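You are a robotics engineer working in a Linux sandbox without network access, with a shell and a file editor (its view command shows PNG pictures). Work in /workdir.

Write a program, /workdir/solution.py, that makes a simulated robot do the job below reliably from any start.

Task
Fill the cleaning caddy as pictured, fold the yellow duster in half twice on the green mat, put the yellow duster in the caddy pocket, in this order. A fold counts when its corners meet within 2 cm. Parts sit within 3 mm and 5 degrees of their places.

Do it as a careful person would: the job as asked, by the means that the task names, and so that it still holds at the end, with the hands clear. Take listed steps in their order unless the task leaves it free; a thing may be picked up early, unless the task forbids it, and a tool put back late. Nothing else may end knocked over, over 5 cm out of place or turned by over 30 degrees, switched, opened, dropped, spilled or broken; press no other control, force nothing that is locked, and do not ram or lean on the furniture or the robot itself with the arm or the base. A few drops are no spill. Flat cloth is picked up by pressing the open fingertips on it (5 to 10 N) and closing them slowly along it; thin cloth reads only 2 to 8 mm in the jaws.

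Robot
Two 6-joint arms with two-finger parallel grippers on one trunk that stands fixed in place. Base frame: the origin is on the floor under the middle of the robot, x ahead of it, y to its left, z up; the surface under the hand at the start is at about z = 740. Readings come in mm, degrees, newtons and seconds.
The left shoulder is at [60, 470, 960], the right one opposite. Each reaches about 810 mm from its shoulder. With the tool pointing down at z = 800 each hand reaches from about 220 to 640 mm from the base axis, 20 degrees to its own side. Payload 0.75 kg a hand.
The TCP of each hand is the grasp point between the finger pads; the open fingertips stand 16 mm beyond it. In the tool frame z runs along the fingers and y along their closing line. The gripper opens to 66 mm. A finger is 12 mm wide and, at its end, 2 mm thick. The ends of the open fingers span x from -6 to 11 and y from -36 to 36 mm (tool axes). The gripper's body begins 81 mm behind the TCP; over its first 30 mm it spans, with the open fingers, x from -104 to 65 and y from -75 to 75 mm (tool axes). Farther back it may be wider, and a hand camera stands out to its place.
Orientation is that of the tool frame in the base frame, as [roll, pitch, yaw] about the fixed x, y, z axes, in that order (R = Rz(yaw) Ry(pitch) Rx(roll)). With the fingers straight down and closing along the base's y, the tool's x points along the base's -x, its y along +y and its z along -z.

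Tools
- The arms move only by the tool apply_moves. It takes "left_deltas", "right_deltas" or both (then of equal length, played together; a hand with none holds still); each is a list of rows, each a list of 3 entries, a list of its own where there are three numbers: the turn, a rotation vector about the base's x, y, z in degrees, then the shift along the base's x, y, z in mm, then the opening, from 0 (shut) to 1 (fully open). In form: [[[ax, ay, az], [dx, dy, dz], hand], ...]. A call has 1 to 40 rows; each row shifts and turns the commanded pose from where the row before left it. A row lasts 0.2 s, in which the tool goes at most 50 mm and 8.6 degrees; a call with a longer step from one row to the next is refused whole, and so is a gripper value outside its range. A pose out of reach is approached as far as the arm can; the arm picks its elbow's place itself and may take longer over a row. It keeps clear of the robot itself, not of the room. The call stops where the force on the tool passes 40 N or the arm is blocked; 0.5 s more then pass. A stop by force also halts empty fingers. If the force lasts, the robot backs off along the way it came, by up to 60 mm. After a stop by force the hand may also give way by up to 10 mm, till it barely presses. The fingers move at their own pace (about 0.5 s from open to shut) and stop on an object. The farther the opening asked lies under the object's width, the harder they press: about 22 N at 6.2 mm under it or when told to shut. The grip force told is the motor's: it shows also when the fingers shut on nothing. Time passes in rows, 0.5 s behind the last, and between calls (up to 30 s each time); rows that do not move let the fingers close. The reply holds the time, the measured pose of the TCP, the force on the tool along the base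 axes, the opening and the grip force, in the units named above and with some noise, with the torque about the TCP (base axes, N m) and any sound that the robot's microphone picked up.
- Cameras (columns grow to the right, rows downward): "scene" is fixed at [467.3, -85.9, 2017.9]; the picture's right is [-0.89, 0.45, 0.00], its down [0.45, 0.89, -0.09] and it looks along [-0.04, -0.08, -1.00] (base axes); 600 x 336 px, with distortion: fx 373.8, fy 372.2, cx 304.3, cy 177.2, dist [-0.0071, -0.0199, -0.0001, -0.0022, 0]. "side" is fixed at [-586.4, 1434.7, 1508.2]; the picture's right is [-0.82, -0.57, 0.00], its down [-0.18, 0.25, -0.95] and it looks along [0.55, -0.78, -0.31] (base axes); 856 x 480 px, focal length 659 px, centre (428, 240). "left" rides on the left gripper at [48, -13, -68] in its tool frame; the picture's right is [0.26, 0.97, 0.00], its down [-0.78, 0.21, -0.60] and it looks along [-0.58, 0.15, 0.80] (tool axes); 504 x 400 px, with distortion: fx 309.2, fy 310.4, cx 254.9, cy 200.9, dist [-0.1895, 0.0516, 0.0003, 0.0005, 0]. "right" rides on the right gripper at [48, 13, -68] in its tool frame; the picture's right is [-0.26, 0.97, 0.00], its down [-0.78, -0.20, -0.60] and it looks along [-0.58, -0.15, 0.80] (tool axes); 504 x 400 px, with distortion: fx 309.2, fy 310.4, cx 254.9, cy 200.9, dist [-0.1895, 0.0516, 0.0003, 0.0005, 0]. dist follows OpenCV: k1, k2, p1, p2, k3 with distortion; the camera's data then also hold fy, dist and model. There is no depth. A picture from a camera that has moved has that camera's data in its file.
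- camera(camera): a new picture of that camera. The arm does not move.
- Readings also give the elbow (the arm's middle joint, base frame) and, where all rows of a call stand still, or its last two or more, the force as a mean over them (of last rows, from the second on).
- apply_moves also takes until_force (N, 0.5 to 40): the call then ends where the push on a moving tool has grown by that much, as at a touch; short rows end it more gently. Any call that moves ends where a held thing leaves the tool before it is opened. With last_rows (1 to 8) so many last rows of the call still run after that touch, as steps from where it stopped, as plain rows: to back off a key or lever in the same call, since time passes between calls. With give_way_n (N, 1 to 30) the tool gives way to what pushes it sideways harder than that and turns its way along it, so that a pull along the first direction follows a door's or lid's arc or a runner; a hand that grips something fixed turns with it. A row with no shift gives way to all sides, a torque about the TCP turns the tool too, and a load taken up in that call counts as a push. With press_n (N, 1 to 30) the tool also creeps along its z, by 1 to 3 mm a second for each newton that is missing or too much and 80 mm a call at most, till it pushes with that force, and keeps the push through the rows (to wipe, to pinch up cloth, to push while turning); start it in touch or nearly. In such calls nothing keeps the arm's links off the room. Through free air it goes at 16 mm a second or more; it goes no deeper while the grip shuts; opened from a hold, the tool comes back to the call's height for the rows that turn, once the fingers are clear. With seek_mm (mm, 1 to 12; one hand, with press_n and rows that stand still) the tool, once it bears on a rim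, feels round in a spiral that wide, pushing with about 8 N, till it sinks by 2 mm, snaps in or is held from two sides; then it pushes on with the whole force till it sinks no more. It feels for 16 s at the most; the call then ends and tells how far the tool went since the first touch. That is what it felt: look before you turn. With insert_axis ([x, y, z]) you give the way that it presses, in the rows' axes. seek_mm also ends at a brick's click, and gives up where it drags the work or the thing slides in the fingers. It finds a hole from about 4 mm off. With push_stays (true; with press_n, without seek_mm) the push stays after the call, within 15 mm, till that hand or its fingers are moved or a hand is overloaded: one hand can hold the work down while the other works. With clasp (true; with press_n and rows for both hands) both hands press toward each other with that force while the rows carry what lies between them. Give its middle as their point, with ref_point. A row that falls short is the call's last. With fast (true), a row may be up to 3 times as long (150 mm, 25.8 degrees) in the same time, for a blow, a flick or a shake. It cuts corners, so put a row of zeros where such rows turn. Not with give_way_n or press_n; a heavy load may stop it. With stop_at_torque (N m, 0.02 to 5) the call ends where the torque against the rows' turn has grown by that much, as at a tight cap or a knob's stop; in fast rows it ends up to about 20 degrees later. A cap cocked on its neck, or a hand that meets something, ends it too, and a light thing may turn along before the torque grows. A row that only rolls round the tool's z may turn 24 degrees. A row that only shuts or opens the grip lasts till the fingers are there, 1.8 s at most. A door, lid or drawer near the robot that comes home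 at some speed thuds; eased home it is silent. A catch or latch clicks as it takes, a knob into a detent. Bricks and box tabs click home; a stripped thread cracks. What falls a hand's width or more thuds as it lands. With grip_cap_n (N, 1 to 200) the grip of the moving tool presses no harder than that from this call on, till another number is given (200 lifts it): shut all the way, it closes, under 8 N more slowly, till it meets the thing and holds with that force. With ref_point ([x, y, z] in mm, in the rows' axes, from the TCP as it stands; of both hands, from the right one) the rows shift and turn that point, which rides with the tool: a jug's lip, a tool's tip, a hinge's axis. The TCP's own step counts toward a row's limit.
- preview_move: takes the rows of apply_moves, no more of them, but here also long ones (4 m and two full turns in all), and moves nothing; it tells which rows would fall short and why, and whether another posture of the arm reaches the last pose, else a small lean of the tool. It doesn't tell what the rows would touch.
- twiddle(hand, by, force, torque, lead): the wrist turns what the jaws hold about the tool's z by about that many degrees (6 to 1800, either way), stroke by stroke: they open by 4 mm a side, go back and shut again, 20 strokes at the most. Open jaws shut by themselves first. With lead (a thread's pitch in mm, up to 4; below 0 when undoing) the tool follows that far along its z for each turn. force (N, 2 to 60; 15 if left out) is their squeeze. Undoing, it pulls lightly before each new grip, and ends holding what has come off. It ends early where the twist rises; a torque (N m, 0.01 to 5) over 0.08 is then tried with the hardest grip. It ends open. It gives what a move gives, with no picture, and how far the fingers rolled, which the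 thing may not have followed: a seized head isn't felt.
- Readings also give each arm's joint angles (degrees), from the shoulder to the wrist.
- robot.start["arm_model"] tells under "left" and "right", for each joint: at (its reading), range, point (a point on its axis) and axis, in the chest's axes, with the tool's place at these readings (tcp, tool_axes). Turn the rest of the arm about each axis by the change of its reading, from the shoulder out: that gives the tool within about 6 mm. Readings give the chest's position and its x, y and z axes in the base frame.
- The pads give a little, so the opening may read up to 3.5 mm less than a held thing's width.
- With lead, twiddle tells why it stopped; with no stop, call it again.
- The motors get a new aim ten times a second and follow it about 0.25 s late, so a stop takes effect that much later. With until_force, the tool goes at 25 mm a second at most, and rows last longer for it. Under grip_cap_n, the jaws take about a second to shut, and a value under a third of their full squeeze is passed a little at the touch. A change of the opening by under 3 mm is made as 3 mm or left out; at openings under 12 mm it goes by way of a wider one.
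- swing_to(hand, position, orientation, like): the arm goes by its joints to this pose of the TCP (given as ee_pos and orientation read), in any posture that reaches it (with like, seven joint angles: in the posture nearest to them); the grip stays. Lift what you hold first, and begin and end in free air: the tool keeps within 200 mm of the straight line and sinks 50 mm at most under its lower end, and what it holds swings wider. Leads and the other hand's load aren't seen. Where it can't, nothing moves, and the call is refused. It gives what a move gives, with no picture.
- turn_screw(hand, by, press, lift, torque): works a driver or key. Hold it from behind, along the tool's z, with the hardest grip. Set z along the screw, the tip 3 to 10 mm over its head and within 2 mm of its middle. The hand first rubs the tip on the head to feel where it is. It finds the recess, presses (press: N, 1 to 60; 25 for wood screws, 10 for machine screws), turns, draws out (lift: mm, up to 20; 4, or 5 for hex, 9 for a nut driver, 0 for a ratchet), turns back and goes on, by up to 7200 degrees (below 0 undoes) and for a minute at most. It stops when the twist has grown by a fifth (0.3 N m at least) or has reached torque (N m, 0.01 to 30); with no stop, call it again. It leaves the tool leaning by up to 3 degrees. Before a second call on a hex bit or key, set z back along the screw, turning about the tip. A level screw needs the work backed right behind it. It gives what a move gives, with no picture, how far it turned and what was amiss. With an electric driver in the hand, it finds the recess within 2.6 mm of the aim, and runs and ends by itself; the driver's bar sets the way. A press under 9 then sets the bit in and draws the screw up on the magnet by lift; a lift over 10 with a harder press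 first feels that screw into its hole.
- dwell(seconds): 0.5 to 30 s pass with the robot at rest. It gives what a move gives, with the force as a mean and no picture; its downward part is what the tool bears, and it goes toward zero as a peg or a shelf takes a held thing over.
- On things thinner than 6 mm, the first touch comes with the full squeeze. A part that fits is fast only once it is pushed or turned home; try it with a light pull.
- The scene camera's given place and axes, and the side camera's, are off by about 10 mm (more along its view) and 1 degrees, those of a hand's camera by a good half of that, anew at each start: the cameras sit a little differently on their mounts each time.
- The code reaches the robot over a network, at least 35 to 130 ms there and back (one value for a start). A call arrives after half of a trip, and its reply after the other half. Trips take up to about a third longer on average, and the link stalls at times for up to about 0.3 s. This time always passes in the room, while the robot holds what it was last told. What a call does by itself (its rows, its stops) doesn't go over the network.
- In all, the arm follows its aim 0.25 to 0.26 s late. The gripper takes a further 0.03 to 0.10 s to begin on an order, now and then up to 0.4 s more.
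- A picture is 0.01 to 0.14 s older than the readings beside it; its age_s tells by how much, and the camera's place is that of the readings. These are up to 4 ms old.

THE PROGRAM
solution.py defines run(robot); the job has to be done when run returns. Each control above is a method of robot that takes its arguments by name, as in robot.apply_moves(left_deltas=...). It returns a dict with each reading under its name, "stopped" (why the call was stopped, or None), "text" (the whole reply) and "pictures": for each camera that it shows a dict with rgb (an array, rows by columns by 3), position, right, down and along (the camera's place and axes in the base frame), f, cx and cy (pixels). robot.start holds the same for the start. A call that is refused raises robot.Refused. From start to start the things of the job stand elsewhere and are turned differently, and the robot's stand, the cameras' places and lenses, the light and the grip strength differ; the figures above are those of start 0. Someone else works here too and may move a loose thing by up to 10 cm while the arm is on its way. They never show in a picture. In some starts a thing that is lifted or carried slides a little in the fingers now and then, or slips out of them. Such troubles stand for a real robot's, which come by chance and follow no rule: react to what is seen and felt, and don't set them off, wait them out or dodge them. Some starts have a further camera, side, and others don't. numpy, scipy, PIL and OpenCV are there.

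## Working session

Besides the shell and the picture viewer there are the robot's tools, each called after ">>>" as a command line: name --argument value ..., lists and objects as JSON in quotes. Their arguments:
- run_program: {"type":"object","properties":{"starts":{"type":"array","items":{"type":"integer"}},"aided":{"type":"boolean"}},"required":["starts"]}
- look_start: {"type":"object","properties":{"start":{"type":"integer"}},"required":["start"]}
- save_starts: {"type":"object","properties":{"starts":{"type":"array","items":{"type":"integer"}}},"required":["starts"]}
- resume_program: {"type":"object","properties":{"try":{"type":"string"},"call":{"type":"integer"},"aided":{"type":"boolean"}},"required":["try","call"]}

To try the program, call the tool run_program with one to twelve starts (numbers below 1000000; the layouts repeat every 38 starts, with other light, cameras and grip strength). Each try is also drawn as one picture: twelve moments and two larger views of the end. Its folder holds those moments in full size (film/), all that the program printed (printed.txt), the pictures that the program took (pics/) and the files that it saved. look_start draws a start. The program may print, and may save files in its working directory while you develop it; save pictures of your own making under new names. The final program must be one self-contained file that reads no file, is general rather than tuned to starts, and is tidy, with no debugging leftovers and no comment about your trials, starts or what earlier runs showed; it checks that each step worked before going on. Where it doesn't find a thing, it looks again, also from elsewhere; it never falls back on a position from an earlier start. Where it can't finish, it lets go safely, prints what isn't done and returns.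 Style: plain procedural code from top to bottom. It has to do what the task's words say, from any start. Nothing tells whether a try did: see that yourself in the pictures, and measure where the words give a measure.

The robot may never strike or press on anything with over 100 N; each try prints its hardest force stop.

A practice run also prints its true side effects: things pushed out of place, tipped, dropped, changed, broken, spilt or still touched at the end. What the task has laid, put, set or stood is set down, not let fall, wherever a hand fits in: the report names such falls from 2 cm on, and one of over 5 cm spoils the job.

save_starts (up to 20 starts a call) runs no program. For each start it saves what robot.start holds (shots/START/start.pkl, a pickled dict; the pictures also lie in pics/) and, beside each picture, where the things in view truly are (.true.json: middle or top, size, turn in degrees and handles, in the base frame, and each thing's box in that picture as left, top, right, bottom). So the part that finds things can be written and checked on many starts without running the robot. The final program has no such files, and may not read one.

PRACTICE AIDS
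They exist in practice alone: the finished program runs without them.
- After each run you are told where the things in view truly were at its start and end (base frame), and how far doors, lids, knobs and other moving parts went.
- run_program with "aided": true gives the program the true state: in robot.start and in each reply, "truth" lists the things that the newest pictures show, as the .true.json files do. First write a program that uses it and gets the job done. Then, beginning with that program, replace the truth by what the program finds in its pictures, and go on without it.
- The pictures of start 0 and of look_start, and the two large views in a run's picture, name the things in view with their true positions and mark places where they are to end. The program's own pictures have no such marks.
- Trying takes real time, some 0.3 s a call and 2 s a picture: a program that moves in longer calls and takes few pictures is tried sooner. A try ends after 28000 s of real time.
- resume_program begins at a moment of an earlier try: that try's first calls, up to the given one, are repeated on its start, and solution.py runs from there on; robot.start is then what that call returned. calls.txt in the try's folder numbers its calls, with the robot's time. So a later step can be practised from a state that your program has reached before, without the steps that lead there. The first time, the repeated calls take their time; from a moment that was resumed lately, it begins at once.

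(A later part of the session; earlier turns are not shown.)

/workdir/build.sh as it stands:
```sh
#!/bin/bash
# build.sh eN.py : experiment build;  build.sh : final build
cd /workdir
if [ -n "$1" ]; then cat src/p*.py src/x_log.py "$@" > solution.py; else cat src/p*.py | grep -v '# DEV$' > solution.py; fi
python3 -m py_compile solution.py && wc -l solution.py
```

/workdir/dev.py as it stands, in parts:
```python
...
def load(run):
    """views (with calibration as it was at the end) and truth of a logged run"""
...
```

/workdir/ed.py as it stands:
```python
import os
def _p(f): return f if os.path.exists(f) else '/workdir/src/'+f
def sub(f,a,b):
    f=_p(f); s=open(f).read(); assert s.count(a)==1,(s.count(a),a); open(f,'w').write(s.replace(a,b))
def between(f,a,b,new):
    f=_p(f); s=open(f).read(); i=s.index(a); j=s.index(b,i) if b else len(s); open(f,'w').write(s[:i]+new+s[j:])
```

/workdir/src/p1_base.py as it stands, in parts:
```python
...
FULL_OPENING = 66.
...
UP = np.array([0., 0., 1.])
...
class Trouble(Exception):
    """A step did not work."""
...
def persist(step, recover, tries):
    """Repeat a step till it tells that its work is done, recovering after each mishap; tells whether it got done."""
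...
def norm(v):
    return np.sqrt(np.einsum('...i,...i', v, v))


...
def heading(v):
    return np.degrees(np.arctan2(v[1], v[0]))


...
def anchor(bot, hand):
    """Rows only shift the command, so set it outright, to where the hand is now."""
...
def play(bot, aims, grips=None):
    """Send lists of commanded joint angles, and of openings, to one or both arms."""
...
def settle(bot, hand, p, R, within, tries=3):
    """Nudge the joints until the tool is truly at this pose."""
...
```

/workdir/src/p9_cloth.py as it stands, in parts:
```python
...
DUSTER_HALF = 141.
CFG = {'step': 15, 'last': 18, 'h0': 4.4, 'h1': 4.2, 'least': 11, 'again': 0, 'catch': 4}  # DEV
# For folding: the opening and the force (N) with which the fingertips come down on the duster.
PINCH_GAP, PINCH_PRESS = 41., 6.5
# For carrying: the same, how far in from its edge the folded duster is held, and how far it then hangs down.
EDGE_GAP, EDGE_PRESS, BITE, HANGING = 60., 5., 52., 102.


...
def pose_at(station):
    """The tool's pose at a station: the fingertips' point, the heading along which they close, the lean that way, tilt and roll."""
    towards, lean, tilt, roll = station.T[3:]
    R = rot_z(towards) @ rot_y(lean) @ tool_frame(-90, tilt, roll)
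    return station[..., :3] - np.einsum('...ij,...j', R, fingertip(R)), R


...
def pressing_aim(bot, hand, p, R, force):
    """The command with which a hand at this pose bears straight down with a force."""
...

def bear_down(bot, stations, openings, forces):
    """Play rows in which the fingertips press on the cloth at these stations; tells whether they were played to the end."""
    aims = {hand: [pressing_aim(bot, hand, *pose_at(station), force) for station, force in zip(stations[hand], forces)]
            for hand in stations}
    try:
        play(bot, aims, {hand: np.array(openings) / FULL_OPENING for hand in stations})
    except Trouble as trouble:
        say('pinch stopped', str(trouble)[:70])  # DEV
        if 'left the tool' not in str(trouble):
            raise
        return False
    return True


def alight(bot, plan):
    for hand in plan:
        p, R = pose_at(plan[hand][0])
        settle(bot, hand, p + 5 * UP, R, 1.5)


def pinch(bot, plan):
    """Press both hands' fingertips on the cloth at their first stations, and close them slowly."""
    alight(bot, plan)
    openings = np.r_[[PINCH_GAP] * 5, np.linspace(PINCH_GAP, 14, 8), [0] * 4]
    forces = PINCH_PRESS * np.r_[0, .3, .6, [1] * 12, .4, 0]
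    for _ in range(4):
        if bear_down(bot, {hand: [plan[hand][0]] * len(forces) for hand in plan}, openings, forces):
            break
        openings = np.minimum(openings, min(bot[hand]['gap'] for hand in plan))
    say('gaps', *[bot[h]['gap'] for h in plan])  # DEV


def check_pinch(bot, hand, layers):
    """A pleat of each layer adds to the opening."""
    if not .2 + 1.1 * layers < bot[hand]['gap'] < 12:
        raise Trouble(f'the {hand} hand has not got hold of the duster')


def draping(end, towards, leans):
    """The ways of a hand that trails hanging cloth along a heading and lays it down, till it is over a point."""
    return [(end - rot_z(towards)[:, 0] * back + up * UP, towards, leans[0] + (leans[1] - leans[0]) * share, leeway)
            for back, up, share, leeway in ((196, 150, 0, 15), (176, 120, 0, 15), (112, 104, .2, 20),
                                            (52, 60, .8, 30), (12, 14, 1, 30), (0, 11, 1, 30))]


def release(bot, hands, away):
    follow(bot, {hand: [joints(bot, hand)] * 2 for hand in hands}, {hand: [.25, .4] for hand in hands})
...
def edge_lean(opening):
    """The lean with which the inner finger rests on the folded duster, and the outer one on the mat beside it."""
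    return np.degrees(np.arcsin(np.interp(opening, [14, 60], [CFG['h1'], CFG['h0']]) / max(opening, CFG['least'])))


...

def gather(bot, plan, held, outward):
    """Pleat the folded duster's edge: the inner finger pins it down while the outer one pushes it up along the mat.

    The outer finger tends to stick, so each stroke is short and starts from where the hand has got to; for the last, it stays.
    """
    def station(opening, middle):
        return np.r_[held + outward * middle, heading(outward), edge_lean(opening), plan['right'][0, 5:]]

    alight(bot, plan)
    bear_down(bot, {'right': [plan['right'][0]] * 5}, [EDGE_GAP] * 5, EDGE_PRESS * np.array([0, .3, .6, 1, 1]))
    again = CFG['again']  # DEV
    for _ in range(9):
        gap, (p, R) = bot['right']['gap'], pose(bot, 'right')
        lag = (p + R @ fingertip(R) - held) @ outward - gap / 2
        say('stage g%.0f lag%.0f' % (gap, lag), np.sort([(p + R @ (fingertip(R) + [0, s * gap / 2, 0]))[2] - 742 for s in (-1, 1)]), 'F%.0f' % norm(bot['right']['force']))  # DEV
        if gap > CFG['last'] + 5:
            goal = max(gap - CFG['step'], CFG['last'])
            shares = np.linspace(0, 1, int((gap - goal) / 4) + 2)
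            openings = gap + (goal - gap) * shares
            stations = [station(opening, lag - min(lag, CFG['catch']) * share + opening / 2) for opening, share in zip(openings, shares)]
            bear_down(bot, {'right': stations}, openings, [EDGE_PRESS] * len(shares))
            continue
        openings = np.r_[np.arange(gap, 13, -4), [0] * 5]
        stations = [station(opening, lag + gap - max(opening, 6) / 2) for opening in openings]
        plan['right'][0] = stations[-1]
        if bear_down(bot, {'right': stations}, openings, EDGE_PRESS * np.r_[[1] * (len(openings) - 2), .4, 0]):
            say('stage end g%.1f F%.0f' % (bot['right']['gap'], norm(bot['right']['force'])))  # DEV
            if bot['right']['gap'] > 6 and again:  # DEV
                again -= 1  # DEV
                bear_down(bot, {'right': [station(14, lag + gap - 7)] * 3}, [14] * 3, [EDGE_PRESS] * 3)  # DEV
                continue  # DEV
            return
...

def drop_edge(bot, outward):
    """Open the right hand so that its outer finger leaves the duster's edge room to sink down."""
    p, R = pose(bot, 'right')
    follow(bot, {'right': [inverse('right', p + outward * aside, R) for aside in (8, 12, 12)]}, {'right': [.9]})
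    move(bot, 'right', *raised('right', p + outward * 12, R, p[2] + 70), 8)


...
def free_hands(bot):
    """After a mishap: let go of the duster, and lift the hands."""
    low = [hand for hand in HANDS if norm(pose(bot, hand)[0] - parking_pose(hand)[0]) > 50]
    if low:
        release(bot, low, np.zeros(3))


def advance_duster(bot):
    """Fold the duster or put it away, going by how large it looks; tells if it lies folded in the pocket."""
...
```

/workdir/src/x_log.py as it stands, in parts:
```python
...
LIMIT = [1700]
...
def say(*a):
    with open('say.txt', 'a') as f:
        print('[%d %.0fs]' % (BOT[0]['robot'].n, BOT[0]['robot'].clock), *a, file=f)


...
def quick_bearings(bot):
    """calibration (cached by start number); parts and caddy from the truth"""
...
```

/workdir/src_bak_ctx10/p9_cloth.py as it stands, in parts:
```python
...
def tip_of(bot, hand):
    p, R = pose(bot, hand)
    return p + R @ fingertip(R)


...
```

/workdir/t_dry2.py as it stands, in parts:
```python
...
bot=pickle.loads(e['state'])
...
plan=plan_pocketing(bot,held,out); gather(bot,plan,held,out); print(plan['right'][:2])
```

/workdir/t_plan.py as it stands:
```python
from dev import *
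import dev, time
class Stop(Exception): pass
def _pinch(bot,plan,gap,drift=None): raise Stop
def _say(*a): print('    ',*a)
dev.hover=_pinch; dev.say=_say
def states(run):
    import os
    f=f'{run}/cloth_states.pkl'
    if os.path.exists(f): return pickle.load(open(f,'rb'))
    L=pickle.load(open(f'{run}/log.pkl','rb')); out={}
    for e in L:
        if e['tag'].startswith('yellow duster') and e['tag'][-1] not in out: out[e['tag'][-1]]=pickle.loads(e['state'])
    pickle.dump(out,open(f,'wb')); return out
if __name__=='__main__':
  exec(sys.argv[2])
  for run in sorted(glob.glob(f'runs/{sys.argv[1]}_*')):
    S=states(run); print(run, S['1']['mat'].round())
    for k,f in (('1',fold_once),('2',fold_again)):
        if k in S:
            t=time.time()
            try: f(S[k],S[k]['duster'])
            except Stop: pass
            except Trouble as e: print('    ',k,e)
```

```bash
cd /workdir; for d in runs/066_*; do echo "== $d"; grep -v -E "^(R |R1|seen|plan|stray|edge)" $d/say.txt | tail -12 | cut -c1-200; done
```

```text
== runs/066_start1013
[37 131s] stray 0
[40 134s] stage g44 [-0.7  2.5] [-7. -8. 14.]
[41 136s]    anchor right [-0.5  0.1  0.2 -1.9 -2.6  2.3]
[42 137s] pinch stopped stopped in row 4 (right hand): the held thing left the tool; the commanded pose is now the measured one
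[43 137s] stage g26 [0.3 3.4] [ 2.  3. -1.]
[44 139s]    anchor right [-0.8  0.3 -0.2 -0.1 -0.4  0.2]
[45 140s] pinch stopped stopped in row 3 (right hand): the held thing left the tool; the commanded pose is now the measured one
[46 140s] stage g14 [0.3 4.6] [ 0.  2. -2.]
[47 141s] gaps 8.0
[50 144s] under 1.00 [70. 93. 86. 72.] 7.6
[52 152s] hang [13. 30. 23. 17.] 7.6
[55 162s] R3 [ 4 10  7] [ 1  0 -5] z753 max 11
== runs/066_start1020
[35 124s] plan3 2.1 [-159.    5.    0.    0.]
[38 134s] stray 0
[39 137s]    anchor right [-0.4  0.2 -0.3 -0.3 -1.   0.4]
[40 138s] pinch stopped stopped in row 10 (right hand): the held thing left the tool; the commanded pose is now the measured one
[41 138s] stage g43 [-0.2  3.6] [-0. -0. -1.]
[42 140s]    anchor right [-0.9  0.4 -0.4 -0.9 -1.9  1.7]
[43 141s] pinch stopped stopped in row 4 (right hand): the held thing left the tool; the commanded pose is now the measured one
[44 141s] stage g24 [0.2 4.1] [ 0.  0. -1.]
[46 143s] stage g12 [-0.3  4.1] [-13.  -8.  22.]
[47 144s]    anchor right [-1.1 -0.2 -0.6 -1.6 -0.7  1.3]
[48 145s] pinch stopped stopped in row 4 (right hand): the force on the tool passed its limit at 40 N (the readings are from after the stop); the commanded pose is now the measured one
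[48 145s] TROUBLE stopped in row 4 (right hand): the force on the tool passed its limit at 40 N (the readings are from after the stop); the commanded pose is now the measured one
== runs/066_start1026
[38 143s] R [ 7 11  4] [-15  -6  -8] z750 max 16 overhang 388
[38 143s] plan3 2.2 [-182.   10.    0.    0.]
[41 152s] stray 3
[44 157s] stage g42 [-0.5  2.6] [-12. -12.  22.]
[46 158s] stage g18 [-0.   2.5] [-3. -2. 12.]
[47 160s]    anchor right [-0.9  0.3 -0.2 -0.7 -0.9  0.9]
[48 161s] pinch stopped stopped in row 3 (right hand): the held thing left the tool; the commanded pose is now the measured one
[49 161s] stage g14 [0.1 4.3] [-3. -2.  5.]
[50 162s] gaps 3.8
[53 165s] under 1.00 [ 72. 104.  88.  86.] 3.6
[56 177s] hang [13. 36. 21. 20.] 3.6
[59 187s] R3 [5 9 6] [-13  -2  -6] z754 max 14
== runs/066_start1028
[46 143s]    anchor right [-0.5  0.1 -0.   0.1 -1.7  0.2]
[47 144s] pinch stopped stopped in row 10 (right hand): the held thing left the tool; the commanded pose is now the measured one
[48 144s] stage g41 [-0.2  3.2] [2. 2. 1.]
[49 146s]    anchor right [-0.4  0.2  0.1 -1.  -1.9  1.2]
[50 147s] pinch stopped stopped in row 4 (right hand): the held thing left the tool; the commanded pose is now the measured one
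[51 147s] stage g25 [-0.1  3.8] [ 0. -0. -0.]
[52 149s]    anchor right [-0.6  0.4  0.3 -2.9 -2.2  2.3]
[53 150s] pinch stopped stopped in row 3 (right hand): the force on the tool passed its limit at 40 N (the readings are from after the stop); the commanded pose is now the measured one
[54 150s] stage g13 [0.6 5.1] [ 0.  0. -1.]
[55 151s] gaps 6.9
[58 154s] under 0.01 [ 1. 82. 62. 59.] 7.3
[61 161s] TROUBLE the duster's lowest layer was not caught
== runs/066_start1030
[31 96s] gaps 3.1 2.0
[37 124s] seen [136 134 133 136] 0.252
[37 124s] R [ 6 10  5] [-3  1 -6] z749 max 11 overhang 268
[37 124s] plan3 1.9 [-170.   10.    0.    0.]
[40 134s] stray 0
[42 137s] stage g43 [-1.4  2. ] [ -9. -10.  16.]
[44 138s] stage g25 [-1.   2.7] [-3. -1. 14.]
[46 140s] stage g14 [-0.7  3.6] [-7. -4. 18.]
[47 141s] gaps 4.1
[50 144s] under 0.91 [66. 77. 67. 68.] 3.7
[52 152s] hang [-3.  9.  1.  4.] 3.7
[55 162s] R3 [ 0  6 -3] [3 4 3] z752 max 9
== runs/066_start1032
[37 131s] stray 9
[40 136s]    anchor right [-0.6  0.5 -0.9 -0.7 -0.8  0.8]
[41 137s] pinch stopped stopped in row 10 (right hand): the held thing left the tool; the commanded pose is now the measured one
[42 137s] stage g43 [-0.5  2.9] [ 2.  2. -0.]
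[44 139s] stage g26 [-0.7  3. ] [-8. -6. 20.]
[45 140s]    anchor right [-0.7  0.1  0.2 -0.4 -0.6  0.2]
[46 141s] pinch stopped stopped in row 3 (right hand): the held thing left the tool; the commanded pose is now the measured one
[47 141s] stage g14 [-0.1  4.3] [ 0. -2. -0.]
[48 143s] gaps 7.5
[51 146s] under 1.00 [52. 67. 65. 67.] 4.6
[53 154s] hang [-8. -0. -1. -0.] 4.6
[56 164s] R3 [ 7 16 12] [-10  -4  -5] z750 max 16
== runs/066_start1057
  File "solution.py", line 272, in play
    note_readings(bot, bot['robot'].apply_moves(**deltas))
                       ~~~~~~~~~~~~~~~~~~~~~~~~^^^^^^^^^^
  File "solution.py", line 2110, in call
    r = getattr(self.robot, name)(**kw)
           ~~~~~~~~~~~~^^
Refused: row 1 steps farther than a row can; nothing moved

== runs/066_start154
[35 128s] R [ 6 12  6] [-2  2 -1] z749 max 13 overhang 273
[35 128s] plan3 2.0 [-173.   15.    0.    0.]
[38 137s] stray 0
[40 141s] stage g44 [-0.4  3. ] [-7. -6. 16.]
[42 142s] stage g26 [-0.5  3.4] [-13. -12.  27.]
[43 143s]    anchor right [  1.6  -1.5   6.8 -21.3 -14.1  22.4]
[44 144s] pinch stopped stopped in row 2 (right hand): the force on the tool passed its limit at 40 N (the readings are from after the stop); the commanded pose is now the measured one
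[45 144s] stage g17 [0.4 3. ] [ 0. -0.  2.]
[46 146s] gaps 6.8
[49 149s] under 1.00 [49. 84. 70. 68.] 6.6
[51 158s] hang [-12.  19.   4.   2.] 6.4
[54 168s] R3 [ 8 13 11] [-6  3  1] z754 max 13
== runs/066_start162
[39 129s] R [ 8 10  6] [-4  1 -6] z749 max 11 overhang 219
[39 129s] plan3 1.9 [-187.   15.    0.    0.]
[42 138s] stray 0
[46 143s] stage g43 [-1.1  2.5] [-6. -6. 17.]
[48 145s] stage g28 [-0.9  3.6] [-10.  -7.  23.]
[49 146s]    anchor right [  0.3  -0.4   3.1 -12.5  -6.3  12.9]
[50 147s] pinch stopped stopped in row 3 (right hand): the force on the tool passed its limit at 40 N (the readings are from after the stop); the commanded pose is now the measured one
[51 147s] stage g14 [-0.1  3.5] [-1. -2.  0.]
[52 149s] gaps 4.8
[55 152s] under 1.00 [ 67. 101.  91.  89.] 4.2
[57 159s] hang [ 6. 35. 24. 21.] 4.2
[60 169s] R3 [ 9 12 10] [-2  1 -4] z753 max 13
== runs/066_start168
[35 128s] plan3 5.8 [-267.   25.   24.    0.]
[38 138s] stray 0
[39 142s]    anchor right [-0.5  0.3 -0.6 -0.3 -0.9  0.2]
[40 142s] pinch stopped stopped in row 10 (right hand): the held thing left the tool; the commanded pose is now the measured one
[41 142s] stage g43 [-0.1  3.3] [-3. -3. -1.]
[42 145s]    anchor right [-0.6  0.   0.1 -0.4 -1.2  0.2]
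[43 145s] pinch stopped stopped in row 4 (right hand): the held thing left the tool; the commanded pose is now the measured one
[44 145s] stage g25 [-0.6  3. ] [-1.  0. -1.]
[46 147s] stage g15 [-0.2  4.1] [-12.  -7.  23.]
[47 148s]    anchor right [  0.1  -0.7   2.7 -13.9  -5.3  14.2]
[48 149s] pinch stopped stopped in row 2 (right hand): the force on the tool passed its limit at 40 N (the readings are from after the stop); the commanded pose is now the measured one
[48 149s] TROUBLE stopped in row 2 (right hand): the force on the tool passed its limit at 40 N (the readings are from after the stop); the commanded pose is now the measured one
== runs/066_start170
[33 121s] R [ 8 13  8] [-7 -4 -8] z750 max 14 overhang 203
[33 121s] plan3 1.9 [-173.   15.    0.    0.]
[36 130s] stray 0
[39 135s] stage g44 [-0.6  3.1] [-8. -7. 14.]
[40 137s]    anchor right [-0.6  0.1 -0.1 -0.8 -1.3  1.2]
[41 138s] pinch stopped stopped in row 4 (right hand): the held thing left the tool; the commanded pose is now the measured one
[42 138s] stage g25 [-0.6  3. ] [-0. -0.  2.]
[44 139s] stage g13 [-0.   3.9] [-9. -5. 20.]
[45 140s] gaps 7.0
[48 143s] under 1.00 [66. 72. 68. 70.] 6.9
[50 151s] hang [-3.  3. -1.  2.] 6.9
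[53 160s] R3 [ 9 12  8] [-10  -4  -8] z754 max 14
== runs/066_start9
[37 122s] plan3 2.3 [-170.   20.    0.    0.]
[40 132s] stray 9
[42 136s]    anchor right [-0.6  0.4 -0.6 -0.8 -1.4  1.1]
[43 137s] pinch stopped stopped in row 10 (right hand): the held thing left the tool; the commanded pose is now the measured one
[44 137s] stage g41 [0.4 3.7] [ 0.  2. -1.]
[45 139s]    anchor right [-0.9  0.4 -0.4 -1.7 -2.1  2.1]
[46 139s] pinch stopped stopped in row 4 (right hand): the held thing left the tool; the commanded pose is now the measured one
[47 139s] stage g27 [0.3 4.2] [-1. -1. -0.]
[49 141s] stage g13 [0.5 5.2] [-11.  -7.  23.]
[50 142s]    anchor right [ -0.4   0.1   0.6 -13.   -2.6  13.4]
[51 143s] pinch stopped stopped in row 2 (right hand): the force on the tool passed its limit at 40 N (the readings are from after the stop); the commanded pose is now the measured one
[51 143s] TROUBLE stopped in row 2 (right hand): the force on the tool passed its limit at 40 N (the readings are from after the stop); the commanded pose is now the measured one
```

```bash
cd /workdir; awk '/^def anchor/,/^def [a-z_]*\(.*\):$/ {print}' src/p1_base.py | head -5; grep -n "def anchor" -A22 src/p1_base.py; grep -n "def friction_leads" -A12 src/p1_base.py; grep -n "def note_readings" -A22 src/p1_base.py; cat t_m.sh; cat t_dry2.py
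```

```text
def anchor(bot, hand):
175:def anchor(bot, hand):
176-    """Rows only shift the command, so set it outright, to where the hand is now."""
177-    arm = bot[hand]
178-    arm['aim'] = arm['read'] + friction_leads(arm['read']).mean(0)
179-    p, R = forward(hand, arm['aim'])
180-    angles = Rotation.from_matrix(R).as_euler('xyz', degrees=True)
181-    try:
182-        note_readings(bot, bot['robot'].swing_to(hand=hand, position=p.tolist(), orientation=angles.tolist(),
183-                                                 like=np.insert(arm['read'], 2, 0).tolist()))
184-    except bot['robot'].Refused:
185-        arm['aim'] = arm['read']
186-
187-
188-def true_pose(hand, read, errors):
189-    p, R = forward(hand, read + errors[:6])
190-    lean = turn([*errors[15:], 0])
191-    return SHOULDER[hand] + errors[12:15] + lean @ (p - SHOULDER[hand]), lean @ R
192-
193-
194-def reading_for(hand, p, R, errors):
195-    lean = turn([*errors[15:], 0])
196-    return inverse(hand, SHOULDER[hand] + (p - SHOULDER[hand] - errors[12:15]) @ lean, lean.T @ R) - errors[:6]
197-
168:def friction_leads(q):
169-    """How far each joint's command leads its reading while it turns backward and forward; the shoulder's load adds to it."""
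170-    upper, fore, tool = np.sin(np.radians([q[1] + 11, q[1] + q[2], q[1] + q[2] + q[4]]))
171-    return np.array([[-.14, -.35 - 1.35 * upper - .7 * fore - .15 * tool, -.8, -.1, -.2, -.15],
172-                     [.14, -.05 - .35 * upper - .1 * tool, -.1, .1, .22, .15]])
173-
174-
175-def anchor(bot, hand):
176-    """Rows only shift the command, so set it outright, to where the hand is now."""
177-    arm = bot[hand]
178-    arm['aim'] = arm['read'] + friction_leads(arm['read']).mean(0)
179-    p, R = forward(hand, arm['aim'])
180-    angles = Rotation.from_matrix(R).as_euler('xyz', degrees=True)
149:def note_readings(bot, reply):
150-    for hand in HANDS:
151-        R = Rotation.from_euler('xyz', reply[hand + '_orientation'], degrees=True).as_matrix()
152-        bot[hand].update(read=inverse(hand, np.array(reply[hand + '_ee_pos']), R), gap=reply[hand + '_opening'],
153-                         squeeze=reply[hand + '_grip_force'], force=np.array(reply[hand + '_wrist_force']))
154-    bot['stopped'] = reply['stopped']
155-
156-
157-def wake(robot):
158-    """The program's picture of the robot: for each arm its readings, its last command and its calibration."""
159-    bot = {'robot': robot, 'gains': {}}
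160-    for hand in HANDS:
161-        bot[hand] = {'errors': 0 * ERROR_SPREAD, 'grip': 1., 'holds': None, 'load': (), 'width': 0.}
162-    note_readings(bot, robot.start)
163-    for hand in HANDS:
164-        anchor(bot, hand)
165-    return bot
166-
167-
168-def friction_leads(q):
169-    """How far each joint's command leads its reading while it turns backward and forward; the shoulder's load adds to it."""
170-    upper, fore, tool = np.sin(np.radians([q[1] + 11, q[1] + q[2], q[1] + q[2] + q[4]]))
171-    return np.array([[-.14, -.35 - 1.35 * upper - .7 * fore - .15 * tool, -.8, -.1, -.2, -.15],
#!/bin/bash
for d in runs/${1}_*; do echo -n "${d##*start} "; grep -h 'cfg\|stage\|max\|under\|hang\|TROUBLE' $d/say.txt | sed 's/^\[[^]]*\] //;s/ overhang.*//' | grep -v '^R pairs' | tr -s ' ' | awk '!/^R \[/ || !n++' | tr '\n' ';' | cut -c1-420; echo; done | grep -v '^$' | sort -k3,3
from dev import *
import pickle
L=pickle.load(open('runs/066_start1030/log.pkl','rb'))
e=[e for e in L if e['tag']=='yellow duster 3' and e['call']=='apply_moves'][2]
bot=pickle.loads(e['state'])
class R:
    Refused=ValueError
    def apply_moves(s,**kw):
        rows=kw['right_deltas']; print(len(rows),[round(r[2]*66) for r in rows],type(rows[0][0]),type(rows[0][2]),max(norm(np.array(r[1])) for r in rows).round(1),max(norm(np.array(r[0])) for r in rows).round(1))
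        r=dict(e['reply']); p,Rm=forward('right',bot['right']['aim']-friction_leads(bot['right']['aim']).mean(0))
        r['right_ee_pos']=p; r['right_orientation']=Rotation.from_matrix(Rm).as_euler('xyz',degrees=True); r['right_opening']=max(rows[-1][2]*66,4); r['stopped']=None
        return r
    def swing_to(s,**kw): raise ValueError
bot['robot']=R(); du=bot['duster']; out=-du['away']
held=at_height(edge_point(du['outline'],du['corners'][:2].mean(0),-out,BITE),MAT_TOP+3)
plan=plan_pocketing(bot,held,out); gather(bot,plan,held,out); print(plan['right'][:2])
```

```bash
cd /workdir; for r in 065 066 067; do for d in runs/${r}_*; do echo -n "${d##*/} "; grep -h 'overhang' $d/say.txt | tail -1 | sed 's/^\[[^]]*\] //'; done; done; grep -n "def corner_report" -A16 src/x_log.py; grep -n "def quick_bearings" -A16 src/x_log.py
```

```text
065_start1024 R  overhang -7
065_start1025 R  overhang -6
065_start1026 R  overhang -3
065_start1027 R  overhang -5
065_start1028 R  overhang -8
065_start1029 R  overhang -5
065_start1030 R  overhang 2
065_start1031 R  overhang -8
065_start1032 R  overhang -12
065_start1033 R  overhang -9
065_start1042 R  overhang 8
065_start1057 R  overhang -14
066_start1013 R [2 8 2] [ 0  0 -4] z749 max 9 overhang 267
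066_start1020 R [4 9 5] [-2  1 -6] z749 max 10 overhang 271
066_start1026 R [ 7 11  4] [-15  -6  -8] z750 max 16 overhang 388
066_start1028 R [ 9 14  7] [0 5 2] z749 max 15 overhang 272
066_start1030 R [ 6 10  5] [-3  1 -6] z749 max 11 overhang 268
066_start1032 R [5 9 5] [-2  3  1] z749 max 9 overhang 265
066_start1057 R [ 6 11  6] [-3 -2 -6] z749 max 12 overhang 333
066_start154 R [ 6 12  6] [-2  2 -1] z749 max 13 overhang 273
066_start162 R [ 8 10  6] [-4  1 -6] z749 max 11 overhang 219
066_start168 R [ 5 12  4] [-5 -1 -4] z749 max 12 overhang 369
066_start170 R [ 8 13  8] [-7 -4 -8] z750 max 14 overhang 203
066_start9 R [ 4 11  3] [-1  2 -1] z749 max 11 overhang 324
067_start1013 R [3 8 1] [-2  1 -3] z749 max 9 overhang 266
067_start1020 R [ 9 12  7] [-5 -3 -7] z749 max 12 overhang 272
067_start1026 R [ 7 12  4] [-14  -5  -8] z751 max 15 overhang 389
067_start1028 R [ 6 12  6] [ 1  2 -1] z749 max 13 overhang 270
067_start1029 R [11 15  8] [-8 -7 -9] z750 max 16 overhang 322
067_start1030 R [6 9 6] [-1  3 -4] z749 max 9 overhang 270
067_start1032 R [11 14  7] [-9 -5 -8] z749 max 15 overhang 263
067_start1057 R [ 7 12  2] [-5 -2 -3] z749 max 12 overhang 333
067_start154 R [7 9 4] [-5 -1 -4] z749 max 10 overhang 274
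067_start168 R [ 5 11  7] [-2  4 -3] z749 max 12 overhang 370
067_start170 R [ 4 11  3] [-5 -4 -3] z750 max 12 overhang 200
067_start9 R [ 5 12  5] [-6 -2 -4] z749 max 13 overhang 322
142:def corner_report(bot):
143-    if 'yellow duster' not in TRUTH or 'green mat' not in TRUTH:
144-        return ''
145-    T = true_corners(bot)
146-    out = unit(at_height(T.mean(0) - cal_point(bot, TRUTH['yellow duster']['centre']), 0))
147-    D = (T[[3, 2, 1]] - T[0]) @ rot_z(heading(out) + 45)
148-    worst = max(norm(a - b) for a in T for b in T)
149-    pairs = 'pairs %.0f %.0f' % (norm(T[0] - T[3]), norm(T[1] - T[2]))
150-    return pairs if worst > 200 else '%s %s z%.0f max %.0f' % (D[:, 0].round().astype(int), -D[:, 1].round().astype(int), T[:, 2].max(), worst)
151-
152-
153-def fold_report(bot):
154-    if not TRUTH:
155-        return ''
156-    T = true_corners(bot)
157-    F = rot_z(heading(T[0] - T[1]) - 90)
158-    return '%s %s' % (((T[3] - T[0]) @ F)[:2].round().astype(int), ((T[2] - T[1]) @ F)[:2].round().astype(int))
97:def quick_bearings(bot):
98-    """calibration (cached by start number); parts and caddy from the truth"""
99-    import glob
100-    bot.update({'leaflet': behind_mat(np.array([400., 0, 0])), 'parts': {}, 'filled': [], 'last seen': {}})
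101-    park(bot, HANDS, unexplored(bot))
102-    scene = look(bot, 'scene')
103-    old = [pickle.load(open(f, 'rb')) for f in sorted(glob.glob(f'/workdir/runs/*_start{START}/bot.pkl')) if f.split('/')[3] >= '015']
104-    old = [o for o in old if 'ground' in o]
105-    if old:
106-        for k in ('mat', 'gains', 'scene', 'leaflet', 'ground'):
107-            bot[k] = old[0][k]
108-        for h in HANDS:
109-            bot[h]['errors'] = old[0][h]['errors']
110-    else:
111-        bot['mat'] = find_mat([scene])
112-        bot['leaflet'], views = behind_mat(bot['mat']), []
113-        TAG[0] = 'mat'
```

```bash
cd /workdir; cat t_pk.py | head -40; python3 t_pk.py 066 2>&1 | tail -14; python3 t_pk.py 067 2>&1 | tail -14
```

```text
from t_plan import world
import time,sys
exec(open('solution.py').read())
for s in map(int,sys.argv[1:]):
    bot,T=world(s); t=time.time(); bot['parts']={n:seat(bot['caddy'],n) for n in PARTS}
    x,y,_=bot['mat']; crease=np.array([max(410,x-25),np.clip(-100,y-65,y+110),MAT_TOP]); c=crease-rot_z(20)[:,0]*62; o=rot_z(155)[:,0]
    pk=bot['caddy'][0]+bot['caddy'][1]@POCKET
    print(s,pk[:2].round(),round(heading(bot['caddy'][1][:,0])),end=' ')
    try:
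        P=plan_pocketing(bot,c+o*97,o)['right']; print('head %.0f'%P[-1,3],'go %.0f'%heading(P[-1,:3]-P[-3,:3]),P[:,4].astype(int),P[0,5:],'z %.0f'%P[:,2].max(),end=' ')
    except Trouble as e: print('FAIL',end=' ')
    print('%.0fs'%(time.time()-t))
Traceback (most recent call last):
  File "/workdir/t_pk.py", line 1, in <module>
    from t_plan import world
ImportError: cannot import name 'world' from 't_plan' (/workdir/t_plan.py)
Traceback (most recent call last):
  File "/workdir/t_pk.py", line 1, in <module>
    from t_plan import world
ImportError: cannot import name 'world' from 't_plan' (/workdir/t_plan.py)
```

```bash
cd /workdir; D=runs/066_start1030; ls $D; python3 - <<'E'
import pickle,glob,numpy as np
for run in ('066','067'):
  for d in sorted(glob.glob(f'runs/{run}_*')):
    try: L=pickle.load(open(d+'/log.pkl','rb'))
    except Exception as e: print(d,'nolog'); continue
    if 'R3' not in open(d+'/say.txt').read(): continue
    tr=[e['reply'].get('truth') for e in L if isinstance(e.get('reply'),dict) and e['reply'].get('truth')]
    if not tr: print(d,'notruth',list(L[-1].keys()), list(L[-1]['reply'].keys())); break
    du=[t for T in tr for t in T if 'duster' in t['name']][-1]
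    ca=[t for T in tr for t in T if 'caddy' in t['name']][-1]
    print(d,du if d.endswith('1030') else '',ca if d.endswith('1030') else '')
E
```

```text
bot.pkl
calls.txt
film
film.png
log.pkl
pics
printed.txt
say.txt
solution.py
runs/066_start1013  
runs/066_start1026  
runs/066_start1030 {'name': 'yellow duster', 'centre': [436.0, -365.0, 753.0], 'corners': [[359.0, -308.0, 750.0], [373.0, -436.0, 756.0], [506.0, -424.0, 757.0], [497.0, -288.0, 758.0]], 'top_z': 774.0, 'own_corners': [[365.0, -311.0, 747.0], [368.0, -308.0, 752.0], [359.0, -308.0, 750.0], [365.0, -308.0, 749.0]], 'lies_open': 0.26} {'name': 'caddy pocket', 'top': [434.0, -359.0, 746.0], 'size': [188.0, 188.0], 'yaw': -80.0}
runs/066_start1032  
runs/066_start154  
runs/066_start162  
runs/066_start170  
runs/067_start1013  
runs/067_start1020  
runs/067_start1026  
runs/067_start1032  
runs/067_start154  
runs/067_start168  
runs/067_start170  
```

```bash
cd /workdir; cat > t_land.py <<'E'
import pickle,glob,sys,numpy as np
for run in sys.argv[1:]:
  for d in sorted(glob.glob(f'runs/{run}_*')):
    try: L=pickle.load(open(d+'/log.pkl','rb'))
    except Exception as e: continue
    if 'R3' not in open(d+'/say.txt').read(): continue
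    tr=[e['reply'].get('truth') for e in L if isinstance(e.get('reply'),dict) and e['reply'].get('truth')]
    if not tr: continue
    du=[t for T in tr for t in T if 'duster' in t['name']][-1]
    ca=[t for T in tr for t in T if 'pocket' in t['name']][-1]
    a=np.radians((ca['yaw']+45)%90-45); R=np.array([[np.cos(a),-np.sin(a)],[np.sin(a),np.cos(a)]])
    C=(np.array(du['corners'])[:,:2]-ca['top'][:2])@R
    print(d[5:],'centre',((np.array(du['centre'][:2])-ca['top'][:2])@R).round(),'lo',C.min(0).round(),'hi',C.max(0).round(),'top',du['top_z'],'open',du['lies_open'])
E
python3 t_land.py 064 066 067
```

```text
064_start1 centre [19.  3.] lo [-54. -68.] hi [87. 71.] top 769.0 open 0.27
064_start154 centre [17.  2.] lo [-60. -65.] hi [86. 71.] top 771.0 open 0.27
064_start155 centre [22.  0.] lo [-53. -74.] hi [90. 70.] top 770.0 open 0.27
064_start162 centre [5. 2.] lo [-66. -73.] hi [72. 75.] top 772.0 open 0.26
064_start168 centre [19.  2.] lo [-66. -87.] hi [92. 87.] top 774.0 open 0.27
064_start170 centre [ 13. -15.] lo [-61. -81.] hi [65. 59.] top 802.0 open 0.24
064_start175 centre [16.  2.] lo [-57. -61.] hi [81. 71.] top 772.0 open 0.26
064_start19 centre [18. -3.] lo [-54. -76.] hi [84. 66.] top 772.0 open 0.27
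064_start2 centre [ 3. -2.] lo [-79. -73.] hi [79. 73.] top 773.0 open 0.26
064_start22 centre [10. -0.] lo [-64. -79.] hi [81. 77.] top 772.0 open 0.26
064_start7 centre [14. -6.] lo [-71. -80.] hi [88. 70.] top 773.0 open 0.26
064_start9 centre [4. 4.] lo [-74. -70.] hi [73. 75.] top 773.0 open 0.27
066_start1013 centre [9. 1.] lo [-62. -70.] hi [78. 74.] top 771.0 open 0.27
066_start1026 centre [4. 2.] lo [-69. -72.] hi [70. 78.] top 769.0 open 0.28
066_start1030 centre [ 1. -6.] lo [-73. -77.] hi [74. 63.] top 774.0 open 0.26
066_start1032 centre [9. 4.] lo [-69. -70.] hi [75. 81.] top 774.0 open 0.26
066_start154 centre [12. -8.] lo [-65. -80.] hi [85. 66.] top 773.0 open 0.27
066_start162 centre [ 6. -0.] lo [-66. -70.] hi [75. 74.] top 770.0 open 0.27
066_start170 centre [8. 0.] lo [-66. -67.] hi [78. 72.] top 774.0 open 0.26
067_start1013 centre [-0. -3.] lo [-76. -74.] hi [77. 69.] top 770.0 open 0.27
067_start1020 centre [ 4. -0.] lo [-73. -68.] hi [77. 67.] top 772.0 open 0.26
067_start1026 centre [5. 0.] lo [-68. -65.] hi [74. 72.] top 780.0 open 0.26
067_start1032 centre [7. 2.] lo [-65. -66.] hi [75. 75.] top 780.0 open 0.26
067_start154 centre [6. 0.] lo [-71. -68.] hi [80. 67.] top 771.0 open 0.26
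067_start168 centre [ -2. -13.] lo [-88. -87.] hi [81. 71.] top 780.0 open 0.27
067_start170 centre [5. 3.] lo [-68. -68.] hi [77. 72.] top 770.0 open 0.27
```

```bash
cd /workdir; cp -r src src_bak_067; PYTHONPATH=. python3 - <<'E'
from ed import *
f='src/p9_cloth.py'
s=open(f).read()
s=s.replace("CFG = {'step': 15, 'last': 18, 'h0': 4.4, 'h1': 4.2, 'least': 11, 'again': 0, 'catch': 4}  # DEV\n","")
a=s.index("def bear_down("); b=s.index("def check_pinch(")
s=s[:a]+'''def alight(bot, plan):
    """Set the fingertips exactly over their first stations."""
    for hand in plan:
        p, R = pose_at(plan[hand][0])
        settle(bot, hand, p + 5 * UP, R, 1.5)


def bear_down(bot, stations, openings, forces):
    """Play rows in which the fingertips press on the cloth at these stations; tells whether they were played to the end."""
    aims = {hand: [pressing_aim(bot, hand, *pose_at(station), force) for station, force in zip(stations[hand], forces)]
            for hand in stations}
    try:
        play(bot, aims, {hand: np.array(openings) / FULL_OPENING for hand in stations})
    except Trouble as trouble:
        say('pinch stopped', str(trouble)[:70])  # DEV
        return False
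    return True


def pinch(bot, plan):
    """Press both hands' fingertips on the cloth at their first stations, and close them slowly."""
    alight(bot, plan)
    openings = np.r_[[PINCH_GAP] * 5, np.linspace(PINCH_GAP, 14, 8), [0] * 4]
    forces = PINCH_PRESS * np.r_[0, .3, .6, [1] * 12, .4, 0]
    for _ in range(4):
        if bear_down(bot, {hand: [plan[hand][0]] * len(forces) for hand in plan}, openings, forces):
            break
        openings = np.minimum(openings, min(bot[hand]['gap'] for hand in plan))
    say('gaps', *[bot[h]['gap'] for h in plan])  # DEV


'''+s[b:]
s=s.replace("""    return np.degrees(np.arcsin(np.interp(opening, [14, 60], [CFG['h1'], CFG['h0']]) / max(opening, CFG['least'])))""","""    return np.degrees(np.arcsin(EDGE_STEP / max(opening, 10.5)))""")
s=s.replace("""EDGE_GAP, EDGE_PRESS, BITE, HANGING = 60., 5., 52., 102.""","""EDGE_GAP, EDGE_PRESS, BITE, HANGING = 60., 5., 52., 102.
EDGE_STEP = 4.4  # how thick the four layers are""")
a=s.index("def gather("); b=s.index("def drop_edge(")
s=s[:a]+'''def gather(bot, plan, held, outward):
    """Pleat the folded duster's edge: the inner finger pins it down while the outer one pushes it up along the mat.

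    The outer finger tends to stick to the mat, so it goes by short strokes, and the arm is eased after each.
    """
    def stroke(openings, shares):
        stations = [np.r_[held + outward * opening / 2, heading(outward), edge_lean(opening), plan['right'][0, 5:]]
                    for opening in openings]
        plan['right'][0] = stations[-1]
        whole = bear_down(bot, {'right': stations}, openings, EDGE_PRESS * np.array(shares))
        say('stage g%.0f F%.0f' % (bot['right']['gap'], norm(bot['right']['force'])), 'lag%.0f' % ((tip_of(bot, 'right') - held) @ outward - bot['right']['gap'] / 2))  # DEV
        if whole and openings[-1]:
            anchor(bot, 'right')
        return whole

    alight(bot, plan)
    stroke([EDGE_GAP] * 6 + [56, 52, 48, 43], [0, .3, .6] + [1] * 7)
    stroke([39, 35, 31, 27], [1] * 4)
    stroke([22, 18, 14], [1] * 3)
    if not any(stroke([0] * 4, [1, 1, .4, 0]) for _ in range(3)):
        raise Trouble("the fingers don't close on the duster")


'''+s[b:]
open(f,'w').write(s)
E
grep -n "def tip_of" -A4 src/*.py; grep -n CFG src/*.py
cat > e47.py <<'E'


def experiment(bot):
    LIMIT[0] = 400
    quick_bearings(bot)
    persist(lambda: advance_duster(bot), lambda: free_hands(bot), 3)
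E
./build.sh e47.py; python3 t_dry2.py
```

```text
src/x_log.py:130:def tip_of(bot, hand):
src/x_log.py-131-    p, R = pose(bot, hand)
src/x_log.py-132-    return p + R @ fingertip(R)
src/x_log.py-133-
src/x_log.py-134-
2277 solution.py
10 [60, 60, 60, 60, 60, 60, 56, 52, 48, 43] <class 'list'> <class 'float'> 8.3 1.1
4 [39, 35, 31, 27] <class 'list'> <class 'float'> 13.7 2.1
3 [22, 18, 14] <class 'list'> <class 'float'> 13.7 4.3
4 [0, 0, 0, 0] <class 'list'> <class 'float'> 16.2 8.0
[[ 362.35  -89.41  745.   -162.56   24.77    0.      0.  ]
 [ 386.2   -81.91  815.   -162.56   15.      0.      0.  ]]
```

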